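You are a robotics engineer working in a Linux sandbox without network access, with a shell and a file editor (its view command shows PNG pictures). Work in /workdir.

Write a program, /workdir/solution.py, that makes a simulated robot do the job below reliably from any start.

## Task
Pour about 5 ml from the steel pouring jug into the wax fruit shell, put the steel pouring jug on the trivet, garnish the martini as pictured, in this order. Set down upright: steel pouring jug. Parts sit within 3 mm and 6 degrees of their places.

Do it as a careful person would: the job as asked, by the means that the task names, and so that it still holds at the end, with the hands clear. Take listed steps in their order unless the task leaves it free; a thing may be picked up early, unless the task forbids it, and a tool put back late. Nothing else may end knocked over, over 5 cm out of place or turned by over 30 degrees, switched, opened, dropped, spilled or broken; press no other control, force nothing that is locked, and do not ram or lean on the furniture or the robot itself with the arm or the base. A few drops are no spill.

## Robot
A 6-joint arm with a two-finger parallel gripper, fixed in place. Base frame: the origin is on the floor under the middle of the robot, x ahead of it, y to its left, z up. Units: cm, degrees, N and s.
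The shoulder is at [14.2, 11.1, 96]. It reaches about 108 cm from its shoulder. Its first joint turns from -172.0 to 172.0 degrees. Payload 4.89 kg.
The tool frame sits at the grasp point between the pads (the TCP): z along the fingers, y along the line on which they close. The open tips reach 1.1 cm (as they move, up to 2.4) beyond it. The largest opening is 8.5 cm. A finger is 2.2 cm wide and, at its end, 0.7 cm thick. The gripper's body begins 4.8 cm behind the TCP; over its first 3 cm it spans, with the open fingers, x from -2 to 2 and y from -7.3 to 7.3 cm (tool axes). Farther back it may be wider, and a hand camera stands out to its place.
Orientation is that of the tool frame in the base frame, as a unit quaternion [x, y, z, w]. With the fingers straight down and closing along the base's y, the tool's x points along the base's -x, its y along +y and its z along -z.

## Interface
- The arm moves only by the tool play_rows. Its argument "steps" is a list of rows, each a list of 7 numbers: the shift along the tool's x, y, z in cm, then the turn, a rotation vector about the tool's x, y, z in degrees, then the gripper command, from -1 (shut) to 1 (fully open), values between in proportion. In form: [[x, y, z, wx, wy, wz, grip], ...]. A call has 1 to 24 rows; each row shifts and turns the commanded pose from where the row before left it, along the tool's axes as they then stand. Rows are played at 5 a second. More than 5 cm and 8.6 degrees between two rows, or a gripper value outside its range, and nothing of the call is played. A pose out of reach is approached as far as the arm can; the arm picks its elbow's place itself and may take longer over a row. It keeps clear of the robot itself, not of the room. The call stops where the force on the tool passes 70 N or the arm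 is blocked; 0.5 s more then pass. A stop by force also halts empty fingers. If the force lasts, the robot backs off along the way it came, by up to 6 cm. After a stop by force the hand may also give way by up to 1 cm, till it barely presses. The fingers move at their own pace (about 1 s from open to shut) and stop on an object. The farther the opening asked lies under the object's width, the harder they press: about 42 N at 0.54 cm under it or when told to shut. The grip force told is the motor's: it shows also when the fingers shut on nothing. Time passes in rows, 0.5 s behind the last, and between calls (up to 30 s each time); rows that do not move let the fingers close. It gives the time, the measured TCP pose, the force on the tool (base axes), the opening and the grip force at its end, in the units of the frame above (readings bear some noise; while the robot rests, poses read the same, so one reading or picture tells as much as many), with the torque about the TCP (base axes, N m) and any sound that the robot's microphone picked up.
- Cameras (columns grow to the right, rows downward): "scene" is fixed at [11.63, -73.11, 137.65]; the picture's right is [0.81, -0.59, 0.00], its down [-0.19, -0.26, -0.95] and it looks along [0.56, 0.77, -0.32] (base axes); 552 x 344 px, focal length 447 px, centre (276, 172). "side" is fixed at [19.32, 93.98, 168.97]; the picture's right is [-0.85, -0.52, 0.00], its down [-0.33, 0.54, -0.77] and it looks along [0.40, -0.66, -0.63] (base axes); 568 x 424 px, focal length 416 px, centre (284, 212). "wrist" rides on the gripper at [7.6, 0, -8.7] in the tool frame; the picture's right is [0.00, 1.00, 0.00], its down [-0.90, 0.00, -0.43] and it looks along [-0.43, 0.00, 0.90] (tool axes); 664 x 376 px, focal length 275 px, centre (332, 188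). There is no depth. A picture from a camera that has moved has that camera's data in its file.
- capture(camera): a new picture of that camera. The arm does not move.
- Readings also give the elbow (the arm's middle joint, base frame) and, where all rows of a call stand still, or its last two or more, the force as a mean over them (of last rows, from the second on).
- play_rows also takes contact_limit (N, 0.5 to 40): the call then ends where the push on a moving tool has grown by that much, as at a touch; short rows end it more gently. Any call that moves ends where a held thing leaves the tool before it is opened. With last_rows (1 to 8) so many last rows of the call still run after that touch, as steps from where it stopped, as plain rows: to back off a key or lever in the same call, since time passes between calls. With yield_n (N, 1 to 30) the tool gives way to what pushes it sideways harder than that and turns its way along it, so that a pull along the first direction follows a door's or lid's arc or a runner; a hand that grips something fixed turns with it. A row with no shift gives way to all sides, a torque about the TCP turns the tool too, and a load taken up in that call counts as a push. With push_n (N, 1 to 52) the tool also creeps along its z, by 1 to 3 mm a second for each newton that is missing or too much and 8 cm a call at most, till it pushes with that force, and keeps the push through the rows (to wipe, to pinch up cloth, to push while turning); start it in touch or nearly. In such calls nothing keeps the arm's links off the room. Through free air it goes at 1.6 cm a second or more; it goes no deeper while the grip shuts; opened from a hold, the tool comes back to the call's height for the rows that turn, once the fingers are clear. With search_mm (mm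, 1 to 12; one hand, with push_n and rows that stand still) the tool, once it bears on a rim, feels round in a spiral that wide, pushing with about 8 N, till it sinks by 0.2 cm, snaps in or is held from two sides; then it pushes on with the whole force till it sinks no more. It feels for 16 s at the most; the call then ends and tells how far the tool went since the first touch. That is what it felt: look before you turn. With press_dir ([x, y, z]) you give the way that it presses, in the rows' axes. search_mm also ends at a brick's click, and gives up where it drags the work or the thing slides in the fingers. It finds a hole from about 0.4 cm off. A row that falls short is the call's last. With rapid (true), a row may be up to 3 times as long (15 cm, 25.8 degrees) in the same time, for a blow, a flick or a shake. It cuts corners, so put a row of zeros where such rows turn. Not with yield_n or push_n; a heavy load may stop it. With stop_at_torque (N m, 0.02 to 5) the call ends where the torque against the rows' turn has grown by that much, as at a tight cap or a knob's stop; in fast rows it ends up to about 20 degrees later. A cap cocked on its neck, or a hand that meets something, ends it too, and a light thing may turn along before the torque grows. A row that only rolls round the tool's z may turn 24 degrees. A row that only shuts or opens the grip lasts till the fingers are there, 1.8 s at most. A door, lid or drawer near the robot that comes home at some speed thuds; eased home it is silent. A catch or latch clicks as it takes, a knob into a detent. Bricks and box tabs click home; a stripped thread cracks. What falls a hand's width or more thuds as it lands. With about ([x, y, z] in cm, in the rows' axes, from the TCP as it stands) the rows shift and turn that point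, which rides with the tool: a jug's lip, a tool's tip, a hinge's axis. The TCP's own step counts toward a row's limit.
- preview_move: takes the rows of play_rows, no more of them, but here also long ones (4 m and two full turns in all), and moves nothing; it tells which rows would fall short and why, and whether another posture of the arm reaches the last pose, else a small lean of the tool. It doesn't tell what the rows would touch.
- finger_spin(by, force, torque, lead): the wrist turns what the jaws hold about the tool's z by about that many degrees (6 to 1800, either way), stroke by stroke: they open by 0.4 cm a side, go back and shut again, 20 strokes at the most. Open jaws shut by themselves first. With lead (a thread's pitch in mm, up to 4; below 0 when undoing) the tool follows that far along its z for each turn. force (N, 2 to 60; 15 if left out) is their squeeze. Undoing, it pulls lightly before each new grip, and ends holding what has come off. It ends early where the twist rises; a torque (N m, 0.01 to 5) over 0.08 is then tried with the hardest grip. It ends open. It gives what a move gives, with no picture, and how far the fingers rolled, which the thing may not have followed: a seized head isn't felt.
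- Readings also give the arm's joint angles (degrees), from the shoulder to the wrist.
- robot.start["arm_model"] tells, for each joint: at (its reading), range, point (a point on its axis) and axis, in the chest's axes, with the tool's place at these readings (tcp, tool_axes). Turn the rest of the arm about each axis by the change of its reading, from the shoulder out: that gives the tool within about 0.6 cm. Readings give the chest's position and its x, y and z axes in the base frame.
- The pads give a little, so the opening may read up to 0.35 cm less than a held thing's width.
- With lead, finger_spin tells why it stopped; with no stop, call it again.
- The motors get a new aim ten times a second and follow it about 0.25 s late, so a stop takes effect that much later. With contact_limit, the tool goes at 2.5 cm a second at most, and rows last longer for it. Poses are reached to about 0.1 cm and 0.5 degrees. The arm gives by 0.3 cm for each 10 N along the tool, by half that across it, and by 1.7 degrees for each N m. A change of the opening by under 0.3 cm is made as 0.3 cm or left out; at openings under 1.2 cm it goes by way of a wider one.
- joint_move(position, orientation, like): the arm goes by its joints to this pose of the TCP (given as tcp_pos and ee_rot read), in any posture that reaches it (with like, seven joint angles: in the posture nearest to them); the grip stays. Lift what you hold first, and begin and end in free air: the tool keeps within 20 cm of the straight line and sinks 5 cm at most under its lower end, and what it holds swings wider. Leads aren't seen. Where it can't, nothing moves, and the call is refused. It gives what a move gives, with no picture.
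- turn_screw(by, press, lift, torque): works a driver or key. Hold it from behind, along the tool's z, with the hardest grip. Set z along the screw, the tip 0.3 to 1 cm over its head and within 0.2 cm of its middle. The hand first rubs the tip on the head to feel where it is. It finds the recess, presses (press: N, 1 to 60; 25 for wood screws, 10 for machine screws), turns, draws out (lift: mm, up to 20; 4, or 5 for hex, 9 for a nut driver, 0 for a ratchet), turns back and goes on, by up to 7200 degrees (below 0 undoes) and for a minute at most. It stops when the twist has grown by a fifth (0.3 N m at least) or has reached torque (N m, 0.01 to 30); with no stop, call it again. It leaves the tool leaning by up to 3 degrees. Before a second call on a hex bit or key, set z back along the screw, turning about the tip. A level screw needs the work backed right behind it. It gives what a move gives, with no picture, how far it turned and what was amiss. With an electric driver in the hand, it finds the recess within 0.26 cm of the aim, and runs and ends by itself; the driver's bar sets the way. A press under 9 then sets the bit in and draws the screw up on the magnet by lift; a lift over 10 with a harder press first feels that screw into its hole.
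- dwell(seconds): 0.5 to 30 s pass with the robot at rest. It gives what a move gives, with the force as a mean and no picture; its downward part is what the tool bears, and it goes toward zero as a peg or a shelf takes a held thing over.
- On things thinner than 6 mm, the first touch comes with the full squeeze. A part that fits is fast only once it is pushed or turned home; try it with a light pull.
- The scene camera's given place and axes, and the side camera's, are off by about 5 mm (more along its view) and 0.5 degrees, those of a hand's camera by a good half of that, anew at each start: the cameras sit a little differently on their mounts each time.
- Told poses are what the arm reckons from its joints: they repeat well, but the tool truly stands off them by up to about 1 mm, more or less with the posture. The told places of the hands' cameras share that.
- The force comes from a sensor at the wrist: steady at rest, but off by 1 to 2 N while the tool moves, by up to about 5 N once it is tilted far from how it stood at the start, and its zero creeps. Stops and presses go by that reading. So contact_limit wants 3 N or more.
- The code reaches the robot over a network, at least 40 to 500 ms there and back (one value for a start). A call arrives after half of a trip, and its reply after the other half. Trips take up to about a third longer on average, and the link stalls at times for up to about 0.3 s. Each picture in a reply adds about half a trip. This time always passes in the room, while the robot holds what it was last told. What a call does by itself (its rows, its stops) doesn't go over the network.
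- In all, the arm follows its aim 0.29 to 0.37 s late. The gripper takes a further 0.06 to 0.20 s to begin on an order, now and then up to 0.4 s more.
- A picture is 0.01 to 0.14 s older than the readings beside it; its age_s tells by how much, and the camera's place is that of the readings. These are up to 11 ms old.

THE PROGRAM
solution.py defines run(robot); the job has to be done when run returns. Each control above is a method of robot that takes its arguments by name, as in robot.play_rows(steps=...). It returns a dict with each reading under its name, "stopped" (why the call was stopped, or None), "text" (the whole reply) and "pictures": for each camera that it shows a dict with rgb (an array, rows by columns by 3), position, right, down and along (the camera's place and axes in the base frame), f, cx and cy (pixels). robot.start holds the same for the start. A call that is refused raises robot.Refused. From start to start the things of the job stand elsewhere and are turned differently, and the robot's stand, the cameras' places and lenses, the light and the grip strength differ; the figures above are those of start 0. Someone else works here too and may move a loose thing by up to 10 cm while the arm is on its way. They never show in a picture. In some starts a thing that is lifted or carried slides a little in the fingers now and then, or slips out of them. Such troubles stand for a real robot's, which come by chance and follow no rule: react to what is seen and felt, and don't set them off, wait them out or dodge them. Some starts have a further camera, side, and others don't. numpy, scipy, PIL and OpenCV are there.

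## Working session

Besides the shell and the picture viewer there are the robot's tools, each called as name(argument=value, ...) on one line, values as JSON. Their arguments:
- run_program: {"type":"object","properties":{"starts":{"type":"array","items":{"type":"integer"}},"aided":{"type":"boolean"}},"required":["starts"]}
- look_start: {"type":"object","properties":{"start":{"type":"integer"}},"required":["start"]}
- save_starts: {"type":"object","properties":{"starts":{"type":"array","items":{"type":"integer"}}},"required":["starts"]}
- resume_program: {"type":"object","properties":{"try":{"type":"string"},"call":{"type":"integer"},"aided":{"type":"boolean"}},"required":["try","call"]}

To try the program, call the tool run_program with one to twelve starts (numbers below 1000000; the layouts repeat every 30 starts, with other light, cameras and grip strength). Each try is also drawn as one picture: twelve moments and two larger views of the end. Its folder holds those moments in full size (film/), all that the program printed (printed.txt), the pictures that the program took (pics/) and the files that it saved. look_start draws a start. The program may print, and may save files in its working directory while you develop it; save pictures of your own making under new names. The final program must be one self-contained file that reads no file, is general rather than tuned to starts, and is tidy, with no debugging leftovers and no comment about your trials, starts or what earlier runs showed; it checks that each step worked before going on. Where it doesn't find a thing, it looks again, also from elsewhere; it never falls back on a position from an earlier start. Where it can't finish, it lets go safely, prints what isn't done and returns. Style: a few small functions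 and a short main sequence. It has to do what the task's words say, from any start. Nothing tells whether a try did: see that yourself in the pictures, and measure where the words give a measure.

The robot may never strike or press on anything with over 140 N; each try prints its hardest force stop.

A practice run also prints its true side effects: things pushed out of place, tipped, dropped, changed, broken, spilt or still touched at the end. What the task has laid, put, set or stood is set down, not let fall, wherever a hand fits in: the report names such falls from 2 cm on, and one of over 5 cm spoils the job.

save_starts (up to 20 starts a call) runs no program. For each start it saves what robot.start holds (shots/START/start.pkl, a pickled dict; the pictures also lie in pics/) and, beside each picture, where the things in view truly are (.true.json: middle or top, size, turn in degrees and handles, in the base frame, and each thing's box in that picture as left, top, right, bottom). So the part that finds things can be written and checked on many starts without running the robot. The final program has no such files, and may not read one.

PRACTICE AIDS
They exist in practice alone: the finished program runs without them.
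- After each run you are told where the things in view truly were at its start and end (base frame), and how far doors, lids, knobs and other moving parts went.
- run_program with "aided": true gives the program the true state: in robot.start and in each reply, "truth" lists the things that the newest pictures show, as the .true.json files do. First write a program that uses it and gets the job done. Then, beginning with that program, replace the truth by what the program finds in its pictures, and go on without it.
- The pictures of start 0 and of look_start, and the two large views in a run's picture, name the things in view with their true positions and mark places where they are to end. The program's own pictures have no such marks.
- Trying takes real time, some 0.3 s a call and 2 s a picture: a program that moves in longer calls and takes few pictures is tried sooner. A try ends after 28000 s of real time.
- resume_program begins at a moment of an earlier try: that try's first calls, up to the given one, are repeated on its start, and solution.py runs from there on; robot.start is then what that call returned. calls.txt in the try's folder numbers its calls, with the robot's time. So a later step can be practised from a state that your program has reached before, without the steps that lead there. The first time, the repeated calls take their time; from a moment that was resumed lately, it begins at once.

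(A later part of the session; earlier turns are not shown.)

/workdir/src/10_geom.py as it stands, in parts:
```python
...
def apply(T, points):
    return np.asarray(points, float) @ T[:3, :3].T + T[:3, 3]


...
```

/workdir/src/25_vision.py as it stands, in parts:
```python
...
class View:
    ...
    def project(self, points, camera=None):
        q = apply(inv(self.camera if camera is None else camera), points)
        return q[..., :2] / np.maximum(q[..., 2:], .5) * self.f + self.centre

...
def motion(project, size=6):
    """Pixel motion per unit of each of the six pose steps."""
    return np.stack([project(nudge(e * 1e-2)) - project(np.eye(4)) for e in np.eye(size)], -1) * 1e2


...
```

View /workdir/dev/m.png

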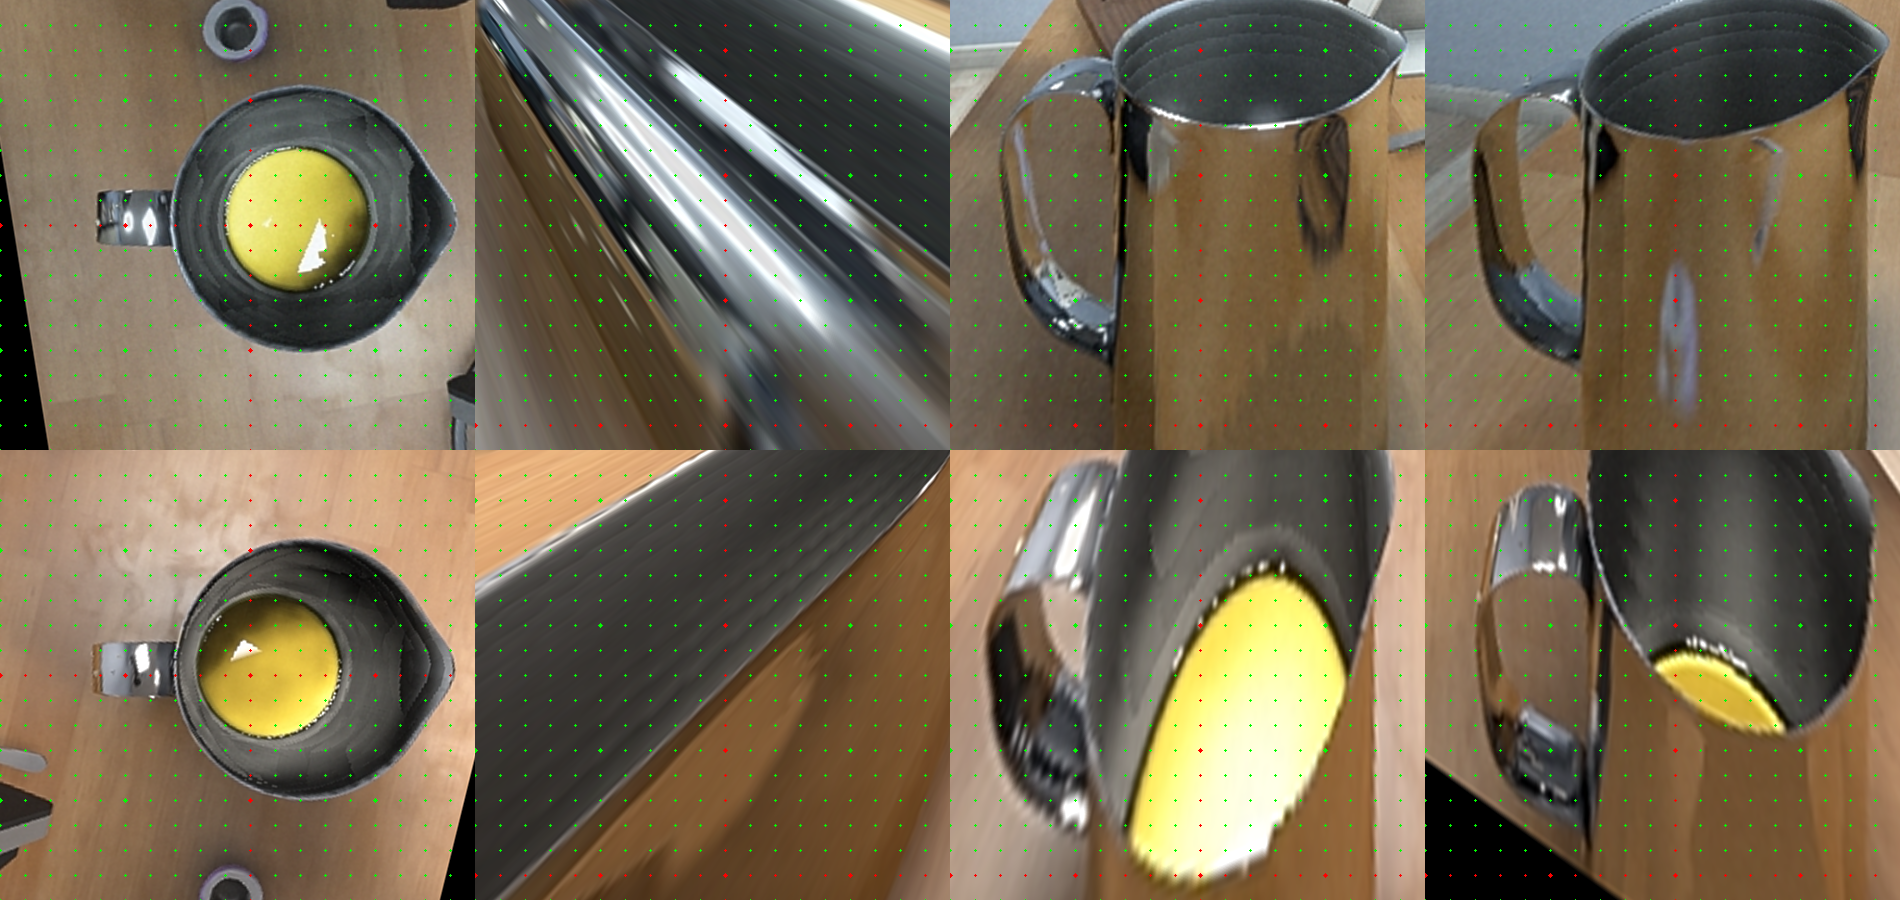

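```bash
cd /workdir && ls && ls src dev runs && cat src/10_geom.py src/20_arm.py
```

```text
dev
pics
runs
shots
solution.py
src
start0
dev:
ba.py
base0.py
crops.py
e1.py
k.py
m.png
m1.py
m2.png
mont.py
util.py
x0.py

runs:
003_start2
004_start24
005_start24
006_start11
006_start26
006_start4
006_start5
007_start19
007_start24
008_start28

src:
10_geom.py
20_arm.py
25_vision.py
import itertools

import cv2
import numpy as np
from scipy import ndimage, optimize
from scipy.spatial.distance import cdist
from scipy.spatial.transform import Rotation

# ---------------------------------------------------------------- geometry (cm, degrees, 4 x 4 poses)

X, Y, Z = np.eye(3)


def unit(v):
    v = np.asarray(v, float)
    return v / np.maximum(np.linalg.norm(v, axis=-1, keepdims=True), 1e-9)


def pose(p=(0, 0, 0), R=np.eye(3)):
    T = np.eye(4)
    T[:3, :3], T[:3, 3] = R, p
    return T


def shift(x=0., y=0., z=0.):
    return pose((x, y, z))


def turn(axis, degrees=1.):
    return pose(R=cv2.Rodrigues(np.radians(np.asarray(axis, float) * degrees))[0])


def nudge(step):
    """The pose of a shift followed by a rotation vector."""
    return pose(step[:3]) @ turn(step[3:6])


def step_of(T):
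    return np.r_[T[:3, 3], Rotation.from_matrix(T[:3, :3]).as_rotvec(degrees=True)]


def inv(T):
    return pose(-T[:3, :3].T @ T[:3, 3], T[:3, :3].T)


def apply(T, points):
    return np.asarray(points, float) @ T[:3, :3].T + T[:3, 3]


def wrap(angle, period=360.):
    return (angle + period / 2) % period - period / 2


def bearing(v):
    return np.degrees(np.arctan2(v[1], v[0]))


def tilt_of(T):
    return np.degrees(np.arccos(np.clip(T[2, 2], -1, 1)))


def ring(radius, z=0., centre=(0, 0), n=48):
    a = np.linspace(0, 2 * np.pi, n, endpoint=False)
    return np.c_[centre[0] + radius * np.cos(a), centre[1] + radius * np.sin(a), np.full(n, z)]


def balls(a, b, radius, end_radius=None):
    """A row of spheres (x, y, z, r) from a to b."""
    n = int(np.linalg.norm(np.subtract(b, a)) / max(radius, .5)) + 2
    return np.linspace([*a, radius], [*b, end_radius or radius], n)


def carried(T, spheres):
    return np.c_[apply(T, spheres[:, :3]), spheres[:, 3]]


def gap(a, b):
    """The least distance between two sets of spheres."""
    return (cdist(a[:, :3], b[:, :3]) - a[:, 3:] - b[:, 3]).min() if len(a) and len(b) else 99.


# ---------------------------------------------------------------- the arm's build

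SHOULDER, UPPER_ARM, FOREARM, WRIST_SIDE, WRIST_STEP, HAND = np.array([6., 0, 96]), 42.5, 39.2, 13.4, 10., 24.2
JOINT_RANGE = np.array([[-160, -80, 16, -58, 16, -168], [160, 100, 152, 250, 164, 168]])
FULL_OPEN = 8.5
FINGERS_DOWN = turn(Y, 180)


def joints(T):
    """The joint angles for a tool pose, elbow up; None if it is out of reach."""
    w = T[:3, 3] - HAND * T[:3, 2] - SHOULDER
    if np.hypot(w[0], w[1]) < 22:
        return None
    base = np.arctan2(w[1], w[0]) - np.arcsin(WRIST_SIDE / np.hypot(w[0], w[1]))
    c, s = np.cos(base), np.sin(base)
    x, z, w = np.array([T[:3, 0], T[:3, 2], w]) @ [[c, -s, 0], [s, c, 0], [0, 0, 1]]
    pitch = np.arctan2(-z[0], -z[2])
    u = np.array([np.cos(pitch), 0, -np.sin(pitch)])
    j = w - WRIST_STEP * u
    c = (j[0] ** 2 + j[2] ** 2 - UPPER_ARM ** 2 - FOREARM ** 2) / (2 * UPPER_ARM * FOREARM)
    if abs(c) > 1:
        return None
    elbow = np.arccos(c)
    lift = np.arctan2(j[0], j[2]) - np.arctan2(FOREARM * np.sin(elbow), UPPER_ARM + FOREARM * c)
    roll = np.arctan2(np.linalg.det([x, u, z]), -x @ u)
    q = np.degrees([base, lift, elbow, lift + elbow - pitch, np.arccos(np.clip(z[1], -1, 1)), roll])
    return q if ((q > JOINT_RANGE[0]) & (q < JOINT_RANGE[1])).all() else None


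def links(q):
    """The poses of the elbow, the first wrist joint, the wrist's middle and the tool."""
    elbow = pose(SHOULDER) @ turn(Z, q[0]) @ turn(Y, q[1]) @ shift(z=UPPER_ARM) @ turn(Y, q[2])
    wrist = elbow @ shift(z=FOREARM) @ turn(Y, -q[3])
    middle = wrist @ shift(WRIST_STEP, WRIST_SIDE) @ turn(X, 90 - q[4])
    return elbow, wrist, middle, middle @ shift(z=-HAND) @ FINGERS_DOWN @ turn(Z, q[5])


def tip_reach(opening):
    """How far the finger tips lie beyond the TCP."""
    return np.sqrt(5.7 ** 2 - (opening / 2 - .6) ** 2) - 3.3


FOREARM_BALLS = balls((0, .7, 0), (0, .7, FOREARM), 5.5, 4.5)
WRIST_BALLS = np.vstack([balls((0, -1, 0), (0, WRIST_SIDE, 0), 4.8), balls((-3, WRIST_SIDE, 0), (WRIST_STEP, WRIST_SIDE, 0), 4.6)])
BODY_BALLS = np.vstack([balls((0, 0, -11.8), (0, 0, -27), 4.2), balls((0, -2, -6.8), (0, 2, -6.8), 2.2),
                        balls((-4.6, 0, -9.8), (-4.6, 0, -11), 2.), balls((4, 0, -12), (7, 0, -10.5), .9),
                        balls((8.2, -.6, -10.1), (8.2, .6, -10.1), 2.)])


def hand_balls(opening):
    tip, y = tip_reach(opening), opening / 2
    finger = np.vstack([balls((x, y + .38, tip - .38), (x, y + .5, tip - 3.6), .42, .55) for x in (-.72, 0, .72)] +
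                       [balls((x, y + 1.3, tip - 4.6), (x, y * .55 + 3.4, tip - 6.2), 1.2) for x in (-.9, .9)] +
                       [balls((x, y * .55 + 3.6, tip - 6.2), (x, y * .2 + 5, -8.6), 1.3) for x in (-.6, .6)] +
                       [balls((x, y + .8, tip - 4.8), (x, 1.3, -7.5), .9) for x in (-1.1, 1.1)])
    return np.vstack([BODY_BALLS, finger, finger * [1, -1, 1, 1]])
```

```bash
cd /workdir && cat src/25_vision.py dev/util.py dev/m1.py dev/mont.py
```

```text
# ---------------------------------------------------------------- pictures and outline fitting

MOUNT = pose((7.62, 0, -8.64), np.array([[0, 1, 0], [-.9028, 0, -.4301], [-.4301, 0, .9028]]).T)
SHADES = dict(dark=(-.33, -.33, -.33), light=(.33, .33, .33), pale=(-.6, .1, .9), pink=(.7, -1.2, .5), green=(-.9, 1.3, -.4),
              yellow=(.5, .5, -1), red=(.9, -.9, 0), brown=(.1, -.9, .3), steel=(-1., -.2, .7))


def sample(image, uv):
    """Interpolated picture values at pixel places of any shape."""
    flat = uv.reshape(-1, 2).astype(np.float32)
    padded = np.vstack([flat, np.zeros((-len(flat) % 512, 2), np.float32)]).reshape(-1, 512, 2)
    values = cv2.remap(image, padded, None, cv2.INTER_LINEAR, borderMode=cv2.BORDER_REPLICATE)
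    return values.reshape(-1, *image.shape[2:])[:len(flat)].reshape(uv.shape[:-1] + image.shape[2:])


class View:
    """A wrist picture with the pose of the tool that took it."""

    def __init__(self, picture, tcp, opening, mount):
        axes = np.array([picture["right"], picture["down"], picture["along"]]).T
        self.tool = pose(tcp, Rotation.from_matrix(axes @ MOUNT[:3, :3].T).as_matrix())
        self.f, self.centre = picture["f"], np.array([picture["cx"], picture["cy"]]) - .5
        self.log = np.log(picture["rgb"].astype(np.float32) + 12)
        self.opening, self.cache = opening, {}
        self.remount(mount)

    def remount(self, mount):
        self.camera = self.tool @ mount
        free = np.zeros(self.log.shape[:2], np.uint8)
        free[2:-2, 2:-2] = 1
        for piece in finger_pieces(self.opening):
            cv2.fillConvexPoly(free, cv2.convexHull(self.project(apply(self.tool, piece)).round().astype(np.int32)), 0)
        self.free = cv2.erode(free, np.ones((5, 5))).astype(np.float32)

    def project(self, points, camera=None):
        q = apply(inv(self.camera if camera is None else camera), points)
        return q[..., :2] / np.maximum(q[..., 2:], .5) * self.f + self.centre

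    def shade(self, name, blur=.7):
        if (name, blur) not in self.cache:
            self.cache[name, blur] = cv2.GaussianBlur(self.log @ np.float32(SHADES[name]), None, blur)
        return self.cache[name, blur]

    def slope(self, name, blur):
        shade = self.shade(name, blur)
        return np.dstack(np.gradient(shade)[::-1]) * self.free[..., None] * 2.5 * blur


def finger_pieces(opening):
    """Convex pieces that cover the fingers in a wrist picture."""
    tip, y = tip_reach(opening), opening / 2
    pad = block((-1.12, 1.12), (y, y + .75), (tip - 3.8, tip))
    back = np.vstack([block((-.8, .8), (y + .7, y + 1.3), (tip - 4, tip - .6)), block((-1, 1), (y, y + 2.4), (tip - 5, tip - 3.8))])
    link = np.vstack([block((-2, 2), (y + .2, y + 2.9), (tip - 5.5, tip - 3.7)), block((-2, 2), (y * .4, y * .5 + 5.2), (-7.4, -6))])
    return [piece * [1, side, 1] for piece in (pad, back, link) for side in (1, -1)]


def block(xs, ys, zs):
    return np.array(list(itertools.product(xs, ys, zs)), float)


def outline(view, T, pieces, spacing):
    """Points (in the thing's frame) and outward picture normals along the outline of a union of convex pieces."""
    hulls, points, normals, owners = [], [], [], []
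    for k, piece in enumerate(pieces):
        uv = view.project(apply(T, piece)).astype(np.float32)
        order = cv2.convexHull(uv, returnPoints=False)[:, 0]
        order = np.r_[order, order[0]]
        sides = np.diff(uv[order], axis=0)
        run = np.r_[0, np.cumsum(np.linalg.norm(sides, axis=1))]
        at = np.linspace(0, run[-1], int(np.clip(run[-1] / spacing, 8, 300)), endpoint=False) + 1e-3
        side_normals = unit(sides[:, ::-1] * [1, -1])
        hulls.append((side_normals, np.sum(side_normals * uv[order[:-1]], 1)))
        points.append(np.array([np.interp(at, run, c) for c in piece[order].T]).T)
        normals.append(side_normals[np.searchsorted(run, at).clip(1, len(sides)) - 1])
        owners.append(np.full(len(at), k))
    points, normals, owners = map(np.concatenate, (points, normals, owners))
    uv = view.project(apply(T, points))
    shown = sample(view.free, uv) > .9
    for k, (side_normals, offsets) in enumerate(hulls):
        shown &= (owners == k) | ((uv @ side_normals.T - offsets).max(1) > .3)
    return points[shown], normals[shown], uv[shown]


def edges(view, T, looks, spacing=2.5):
    """For each look (shade, pieces) of a thing: its shade and its visible outline."""
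    found = [(shade, *outline(view, T, pieces, spacing)) for shade, pieces in looks]
    return [edge for edge in found if len(edge[1]) > 2]


def edge_offsets(view, shade, normals, uv, reach):
    """How far along each normal the nearest strong edge lies, and how clear it is (0 to 1)."""
    steps = np.arange(-reach - 1, reach + 1.01, .5)
    places = uv[:, None] + steps[:, None] * normals[:, None]
    profile = ndimage.uniform_filter1d(sample(view.shade(shade.strip("±")), places), 3, axis=0, mode="nearest")
    drop = (profile[:, :-4] - profile[:, 4:]) * (sample(view.free, places[:, 2:-2]) > .9)
    drop, steps = abs(drop) if "±" in shade else drop, steps[2:-2]
    rows = np.arange(len(uv))
    best = (drop * np.exp(-.5 * (steps / reach) ** 2))[:, 1:-1].argmax(1) + 1
    left, peak, right = (drop[rows, best + k] for k in (-1, 0, 1))
    fine = .25 * (right - left) / np.maximum(2 * peak - left - right, 1e-6)
    return steps[best] + fine.clip(-.5, .5), np.clip(peak / .12 - .15, 0, 1) * (abs(fine) < .5)


def motion(project, size=6):
    """Pixel motion per unit of each of the six pose steps."""
    return np.stack([project(nudge(e * 1e-2)) - project(np.eye(4)) for e in np.eye(size)], -1) * 1e2


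def refine(looks, T, views, slack, reaches=(5, 4, 3, 2, 2), mount=None):
    """Fit a thing's pose to the edges in the views; slack is how far it may move along and about its own axes.

    Gives the pose, the share of its outline that lies on edges and, if a mount is given, the camera's true mount."""
    start = T
    prior = 1 / np.maximum(np.r_[slack, [.5] * 6 if mount is not None else [0] * 6], 1e-4) ** 2
    for reach in reaches:
        rows, offsets, clear = [], [], []
        for view in views:
            for shade, points, normals, uv in edges(view, T, looks):
                by_thing = motion(lambda D: view.project(apply(T @ D, points)))
                by_camera = 0 * by_thing if mount is None else motion(lambda D: view.project(apply(T, points), view.camera @ D))
                rows.append(np.einsum("nk,nkj->nj", normals, np.dstack([by_thing, by_camera])))
                for into, values in zip((offsets, clear), edge_offsets(view, shade, normals, uv, reach)):
                    into.append(values)
        if not rows:
            return start, 0., mount
        rows, offsets, clear = map(np.concatenate, (rows, offsets, clear))
        so_far = np.r_[step_of(inv(start) @ T), step_of(inv(MOUNT) @ (MOUNT if mount is None else mount))]
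        step = np.zeros(12)
        for scale in reach * np.array([.6, .4, .3, .25, .25]):
            weights = clear / (1 + ((offsets - rows @ step) / scale) ** 2) ** 2
            step = np.linalg.solve(rows.T * weights @ rows + np.diag(prior), rows.T @ (weights * offsets) - prior * so_far)
        T = T @ nudge(step[:6])
        if mount is not None:
            mount = mount @ nudge(step[6:])
            for view in views:
                view.remount(mount)
    return T, np.mean(clear * (abs(offsets - rows @ step) < 1)), mount
import sys,pickle,glob,time,json,os
sys.path.insert(0,'/workdir/dev')
from mont import montage
for _f in sorted(glob.glob('/workdir/src/[12]*.py')): exec(open(_f).read())
np.set_printoptions(precision=3,suppress=True,linewidth=200)
def loadv(d,tag=None):
    V=[]
    for f in sorted(glob.glob(f'/workdir/runs/{d}/v*.pkl')):
        r=pickle.load(open(f,'rb')); c=r['pictures']['wrist']
        if tag and r['tag']!=tag: continue
        R=np.array([c['right'],c['down'],c['along']]).T; u,_,vt=np.linalg.svd(R)
        V.append(dict(C=pose(c['position'],u@vt),rgb=c['rgb'],r=r,tag=r['tag'],truth=r.get('all')))
    return V
def prj(C,P):
    q=apply(inv(C),P); return q[...,:2]/q[...,2:]*275+[331.5,187.5]
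def ortho(v,T,xr,yr,k,D=np.eye(4)):
    x,y=np.meshgrid(np.arange(*xr,1/k),np.arange(yr[1],yr[0],-1/k))
    u=prj(v['C']@D,apply(T,np.dstack([x,y,0*x]))).astype(np.float32)
    return cv2.remap(v['rgb'][...,::-1].copy(),u[...,0],u[...,1],cv2.INTER_CUBIC)
def grid(im,xr,yr,k,s=1):
    im=im.copy()
    for x in np.arange(np.ceil(xr[0]),xr[1],s):
        for y in np.arange(np.ceil(yr[0]),yr[1],s):
            cv2.circle(im,(int(round((x-xr[0])*k)),int(round((yr[1]-y)*k))),2 if x%5==0 and y%5==0 else 1,(0,0,255) if x==0 or y==0 else (0,255,0),-1)
    return im
def views_of(d,tag=None,mount=None):
    out=[]
    for v in loadv(d,tag):
        r=v['r']; w=View(r['pictures']['wrist'],r['last']['tcp_pos'],r['last']['opening'],MOUNT if mount is None else mount); w.rgb=v['rgb']; w.truth=v['truth']; w.tag=v['tag']; out.append(w)
    return out
def vortho(v,T,xr,yr,k):
    x,y=np.meshgrid(np.arange(*xr,1/k),np.arange(yr[1],yr[0],-1/k))
    u=v.project(apply(T,np.dstack([x,y,0*x]))).astype(np.float32)
    return cv2.remap(v.rgb[...,::-1].copy(),u[...,0],u[...,1],cv2.INTER_CUBIC)
def overlay(v,T,looks,size=400,pad=1.25,dots=True):
    P=np.vstack([p for _,ps in looks for p in ps]); u=v.project(apply(T,P)); c=(u.max(0)+u.min(0))/2; k=size/max((u.max(0)-u.min(0)).max()*pad,40)
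    M=np.array([[-k,0,size/2+k*c[0]],[0,-k,size/2+k*c[1]]])
    im=cv2.warpAffine(v.rgb[...,::-1].copy(),M,(size,size),flags=cv2.INTER_CUBIC)
    im=(255*(im/255)**.8).astype(np.uint8)
    if dots:
      for sh,p,n,uv in edges(v,T,looks):
        o,cl=edge_offsets(v,sh,n,uv,2)
        for a,b,g in zip(uv,o,cl):
            cv2.circle(im,tuple((16*(M[:,:2]@a+M[:,2])).round().astype(int)),20,(0,255,0) if g>.4 and abs(b)<1 else (0,0,255),-1,cv2.LINE_AA,4)
    return im
def report(looks,T,V):
    for sh,ps in looks:
        A=[];b=[];w=[]
        for v in V:
            for s,p,n,uv in edges(v,T,[(sh,ps)]):
                o,cl=edge_offsets(v,s,n,uv,2.5); J=np.einsum('nk,nkj->nj',n,motion(lambda D:v.project(apply(T@D,p)),3))
                z=apply(inv(v.camera),apply(T,p))[:,2]
                A.append(np.c_[J,275/z]);b.append(o);w.append(cl)
        if not A: continue
        A,b,w=map(np.concatenate,(A,b,w)); x=np.zeros(4)
        for s in (2,1,.7,.5,.5):
            W=w/(1+((b-A@x)/s)**2)**2; x=np.linalg.solve(A.T*W@A+np.eye(4),A.T@(W*b))
        print('   ',sh,'at',ps[0].mean(0).round(2),'shift',x[:3],'grow %.3f'%x[3],'support %.2f'%np.mean(w*(abs(b-A@x)<1)),'rms %.2f'%np.sqrt(np.sum(W*(b-A@x)**2)/W.sum()))
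def rounded(a,b,r,z,c=(0,0)):
    p=ring(r,z,n=24); return p+np.sign(p*[1,1,0]+[1e-6,1e-6,0])*[a-r,b-r,0]+[*c,0]
exec(open('dev/util.py').read())
BOARD=[('±brown',[np.vstack([rounded(12,7,1.5,1.8)])]),('dark',[ring(3.9,1.8,(-6,1))]),('dark',[ring(1.93,1.8,(6,3))]),('dark',[ring(.28,1.8,(.9,-4.1))]),('dark',[block((4.95,10.25),(-4.43,-3.97),[1.8])])]
ims=[];mounts={}
for d in ['007_start24','007_start19']:
    V=views_of(d,'serving board'); t=V[0].truth['serving board']
    T=pose([*t['centre'][:2],90])@turn(Z,t['yaw'])
    t0=time.time(); T1,sc,m=refine(BOARD,T,V,[1,1,1,0,0,3],(8,6,4,3,2,2,2),MOUNT); print(step_of(inv(T)@T1),sc,step_of(inv(MOUNT)@m),time.time()-t0)
    report(BOARD,T1,V); mounts[d]=m
    ims+=[overlay(v,T1,BOARD,600,1.05) for v in V[:3]]
    for sub in (V[:4],V[2:],V[::2],V[1::2]):
        for v in sub: v.remount(MOUNT)
        T2,sc,m=refine(BOARD,T,sub,[1,1,1,0,0,3],(8,6,4,3,2,2,2),MOUNT); print(step_of(inv(T)@T2),sc,step_of(inv(MOUNT)@m))
pickle.dump(mounts,open('dev/mounts.pkl','wb'))
montage(ims,3,'dev/m.png')
import sys, cv2, numpy as np
def montage(ims, cols, out, scale=1):
    h=max(i.shape[0] for i in ims); w=max(i.shape[1] for i in ims)
    rows=(len(ims)+cols-1)//cols
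    M=np.zeros((rows*h,cols*w,3),np.uint8)
    for k,i in enumerate(ims):
        M[k//cols*h:k//cols*h+i.shape[0],k%cols*w:k%cols*w+i.shape[1]]=i
    if scale!=1: M=cv2.resize(M,None,fx=scale,fy=scale,interpolation=cv2.INTER_CUBIC)
    cv2.imwrite(out,M)
if __name__=='__main__':
    out=sys.argv[1]; cols=int(sys.argv[2]); sc=float(sys.argv[3])
    montage([cv2.imread(f) for f in sys.argv[4:]],cols,out,sc)
```

```bash
cd /workdir && cat dev/x0.py dev/e1.py
```

```text
import json,os,pickle,time
np.set_printoptions(precision=2,suppress=True,linewidth=200)
CAM=pose((7.6,0,-8.7),np.array([[0,1,0],[-.9032,0,-.4293],[-.4293,0,.9032]]).T)
def obstacles(truth):
    o=[]
    for n,t in truth.items():
        c=np.array(t.get('centre',t.get('top',[0,0,0])),float); s=t.get('size')
        if n=='steel pouring jug':
            h=np.array(t['handles'][0]); d=unit((h-c)*[1,1,0]); b=c-1.3*d
            o+= [balls([b[0],b[1],92],[b[0],b[1],102.5],6.3),balls(h+[0,0,-4],h+[0,0,3],2)]
        elif n=='martini candle':
            if t['tilt']>20: o+=[np.array([[*c,10.]])]
            else: o+=[balls(c-[0,0,8],c,1),np.c_[ring(3.5,107.5,c,12),np.full(12,1.6)],np.array([[c[0],c[1],105,4],[c[0],c[1],102,2.5]])]
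        elif n in('shot glass candle',): o+=[np.array([[*c,4.5]])]
        elif n=='striped wax straw': o+=[balls(c-[0,0,4],c+[0,0,4],.5)]
        elif n=='name sign': o+=[np.array([[*c,3.2]])]
        elif n.startswith('wax'): o+=[np.array([[*c,2.2]])]
        elif n=='trivet':
            for y in np.arange(38,85,4): o+=[balls([c[0]-3,c[1]+y,90],[c[0]+9,c[1]+y,116.5],4)]
    return np.vstack(o)
class Arm:
    def __init__(s,robot):
        s.r=robot; s.opening=8.5; s.last=robot.start; s.T=s.measured(); s.truth={}; s.note(robot.start); s.obs=obstacles(s.truth); s.load=np.zeros((0,4))
    def note(s,rep):
        for t in rep.get('truth',[]): s.truth[t['name']]=t
    def measured(s): return pose(s.last['tcp_pos'],Rotation.from_quat(s.last['ee_rot']).as_matrix())
    def room(s,T,opening=None,q=None):
        q=joints(T) if q is None else q
        if q is None: return -99
        e,w,m,_=links(q)
        b=np.vstack([carried(e,FOREARM_BALLS),carried(w,WRIST_BALLS),carried(T,hand_balls(s.opening if opening is None else opening))])
        return min(gap(b,s.obs),(b[:,2]-b[:,3]).min()-91.)
    def line(s,A,B,step=4.,ang=7.):
        d=step_of(inv(A)@B); n=int(max(1,np.ceil(np.linalg.norm(d[:3])/step),np.ceil(np.linalg.norm(d[3:])/ang)))
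        return [A@nudge(d*k/n) for k in range(1,n+1)]
    def play(s,poses,**kw):
        for i in range(0,len(poses),24):
            rows=[];T=s.T
            for P in poses[i:i+24]:
                rows.append([*map(float,step_of(inv(T)@P)),s.opening/4.25-1]); T=P
            s.last=s.r.play_rows(steps=rows,**kw); s.T=T
            s.note(s.last)
            if s.last['stopped']:
                print('STOP',s.last['stopped']); s.T=s.measured(); break
        return s.last
    def move(s,T,step=4.,ang=7.,**kw): return s.play(s.line(s.T,T,step,ang),**kw)
    def grip(s,w):
        s.opening=w; s.play([s.T]); return s.last['opening']
    def travel(s,T):
        for z in (0,106,112,118,124):
            A,B=[shift(z=max(0,z-P[2,3]))@P for P in (s.T,T)]
            while joints(B) is None and B[2,3]>T[2,3]+1: B=shift(z=-1)@B
            while joints(A) is None and A[2,3]>s.T[2,3]+1: A=shift(z=-1)@A
            qa,qb=joints(A),joints(B); n=int(np.abs(qa-qb).max()/3)+1
            path=s.line(s.T,A)
            for q in np.linspace(qa,qb,n+1)[1:]: path+=s.line(path[-1],links(q)[3],4.8,8.4)
            path+=s.line(B,T)
            if all(s.room(P)>.8 for P in path): return s.play(path+[T])
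        print('no path'); return None
    def snap(s,cam='wrist',tag=''):
        rep=s.r.capture(camera=cam); s.note(rep)
        s.n=getattr(s,'n',0)+1
        pickle.dump(dict(rep,tag=tag,last={k:v for k,v in s.last.items() if k not in('pictures','truth')},cmd=s.T,all=s.truth),open(f'v{s.n:03d}.pkl','wb'))
        return rep['pictures'][cam]
    def views(s,target,n=3,depths=(4,6,8,11,14),leans=(0,-20,20,40)):
        target=np.array(target,float); c=[]
        for d in depths:
            for az in range(0,360,30):
                for lean in leans:
                    T=pose(target)@turn(Z,az)@FINGERS_DOWN@turn(Y,-lean)@shift(-1,0,-d)
                    if s.room(T)>1.2: c.append((d,T,unit(apply(T,CAM[:3,3])-target)))
        out=[]
        for k in range(n):
            if not c: break
            best=max(c,key=lambda e:min([np.linalg.norm(e[2]-o[2]) for o in out]+[.9])-.04*e[0]+.5*e[2][2])
            out.append(best)
        return [o[1] for o in out]
def run(robot):
    a=Arm(robot); t0=time.time()
    def mv(T,step=4.,**kw):
        a.T=a.measured(); a.move(T,step,**kw); return (a.measured()[:3,3]-T[:3,3])
    rng=np.random.default_rng(0)
    def f(e): return '(%3d %3d %3d)'%tuple((e*100).round())
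    for k in range(12):
        T=pose([rng.uniform(45,62),rng.uniform(5,25),rng.uniform(98,110)])@turn(Z,rng.uniform(-80,80))@FINGERS_DOWN
        mv(shift(z=8)@T)
        if k%3==0:
            print('A',*[f(mv(T)) for i in range(7)])
        elif k%3==1:
            print('B',*[f(mv(shift(z=z)@T)) for z in (2,1.6,1.2,.9,.6,.3,0)])
        else:
            print('C',*[f(mv(shift(z=z)@T,.2,contact_limit=5)) for z in (2,1.6,1.2,.9,.6,.3,0)])
    print(time.time()-t0,a.last['time_s'])
    for ax in (X,Y,Z):
        T=a.measured(); a.T=T; o=[]
        for i in range(14):
            a.move(shift(*(ax*.02))@a.T); o.append((a.measured()[:3,3]-T[:3,3])@ax)
        print(np.array(o))
    T=a.measured(); a.T=T; o=[]
    for i in range(20):
        a.move(a.T@turn(Y,.05)); o.append(step_of(inv(T)@a.measured())[4])
    print(np.array(o))
    print(time.time()-t0,a.last['time_s'])
    for w in (6,4,3,2,1,.5,0,1,2,3): print(w,a.grip(w),a.last['gripper_force'],a.last['time_s'],end='; ')
    t0=time.time(); robot.capture(camera='wrist'); print(time.time()-t0)
    t0=time.time(); robot.dwell(seconds=20); print(time.time()-t0)
```

```bash
cd /workdir && python - <<'E'
import re
s=open('src/25_vision.py').read()
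s=s.replace("def motion(project, size=6):","def motion(project):").replace("np.eye(size)]","np.eye(6)]")
open('src/25_vision.py','w').write(s)
s=open('dev/util.py').read()
s=s.replace("motion(lambda D:v.project(apply(T@D,p)),3))","motion(lambda D:v.project(apply(T@D,p)))[...,:3])")
open('dev/util.py','w').write(s)
E
python dev/m1.py
```

```text
[-0.007  0.113  0.076 -0.     0.    -0.032] 0.55814105 [-0.158  0.006  0.153 -0.296 -0.057 -0.137] 0.44524621963500977
    ±brown at [0.87 0.46 1.8 ] shift [-0.008 -0.019  0.029] grow -0.015 support 0.40 rms 0.32
    dark at [-6.   1.   1.8] shift [-0.003  0.017 -0.021] grow 0.020 support 0.81 rms 0.23
    dark at [6.  3.  1.8] shift [-0.038 -0.022 -0.073] grow 0.019 support 0.68 rms 0.25
    dark at [ 0.9 -4.1  1.8] shift [-0.045  0.01  -0.056] grow -0.035 support 0.82 rms 0.20
    dark at [ 7.6 -4.2  1.8] shift [-0.027  0.008 -0.043] grow -0.023 support 0.85 rms 0.29
[-0.027  0.104  0.094 -0.     0.    -0.011] 0.54141605 [-0.095  0.05   0.102 -0.208 -0.229 -0.115]
[ 0.003  0.113  0.094 -0.     0.     0.077] 0.5868972 [-0.149  0.006  0.144 -0.316 -0.092 -0.253]
[-0.029  0.065 -0.003 -0.    -0.     0.522] 0.5693701 [-0.22  -0.018  0.228 -0.266  0.122 -0.153]
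[ 0.02   0.118  0.026 -0.     0.     0.02 ] 0.5531664 [-0.119  0.012  0.248 -0.243 -0.121 -0.236]
[-0.001  0.124 -0.08  -0.    -0.    -0.544] 0.5342405 [ 0.368  0.242 -0.287  0.108 -0.317 -0.084] 0.4307427406311035
    ±brown at [0.87 0.46 1.8 ] shift [-0.011 -0.027  0.047] grow 0.007 support 0.39 rms 0.36
    dark at [-6.   1.   1.8] shift [0.027 0.055 0.   ] grow -0.013 support 0.70 rms 0.32
    dark at [6.  3.  1.8] shift [-0.019 -0.013  0.009] grow 0.004 support 0.88 rms 0.29
    dark at [ 0.9 -4.1  1.8] shift [-0.034  0.048  0.073] grow -0.052 support 0.91 rms 0.19
    dark at [ 7.6 -4.2  1.8] shift [ 0.004 -0.003 -0.029] grow -0.009 support 0.81 rms 0.23
[-0.     0.126 -0.289 -0.    -0.    -0.504] 0.5402099 [ 0.189  0.126 -0.034  0.118  0.196  0.052]
[-0.015  0.126 -0.101 -0.    -0.    -0.636] 0.53676426 [ 0.387  0.24  -0.269  0.116 -0.364 -0.01 ]
[-0.014  0.127 -0.07  -0.    -0.    -0.274] 0.54995644 [ 0.282  0.229 -0.28   0.058 -0.009 -0.342]
[-0.003  0.104  0.183 -0.     0.    -0.402] 0.5429688 [ 0.509  0.455 -0.497  0.454 -0.68  -0.196]
```

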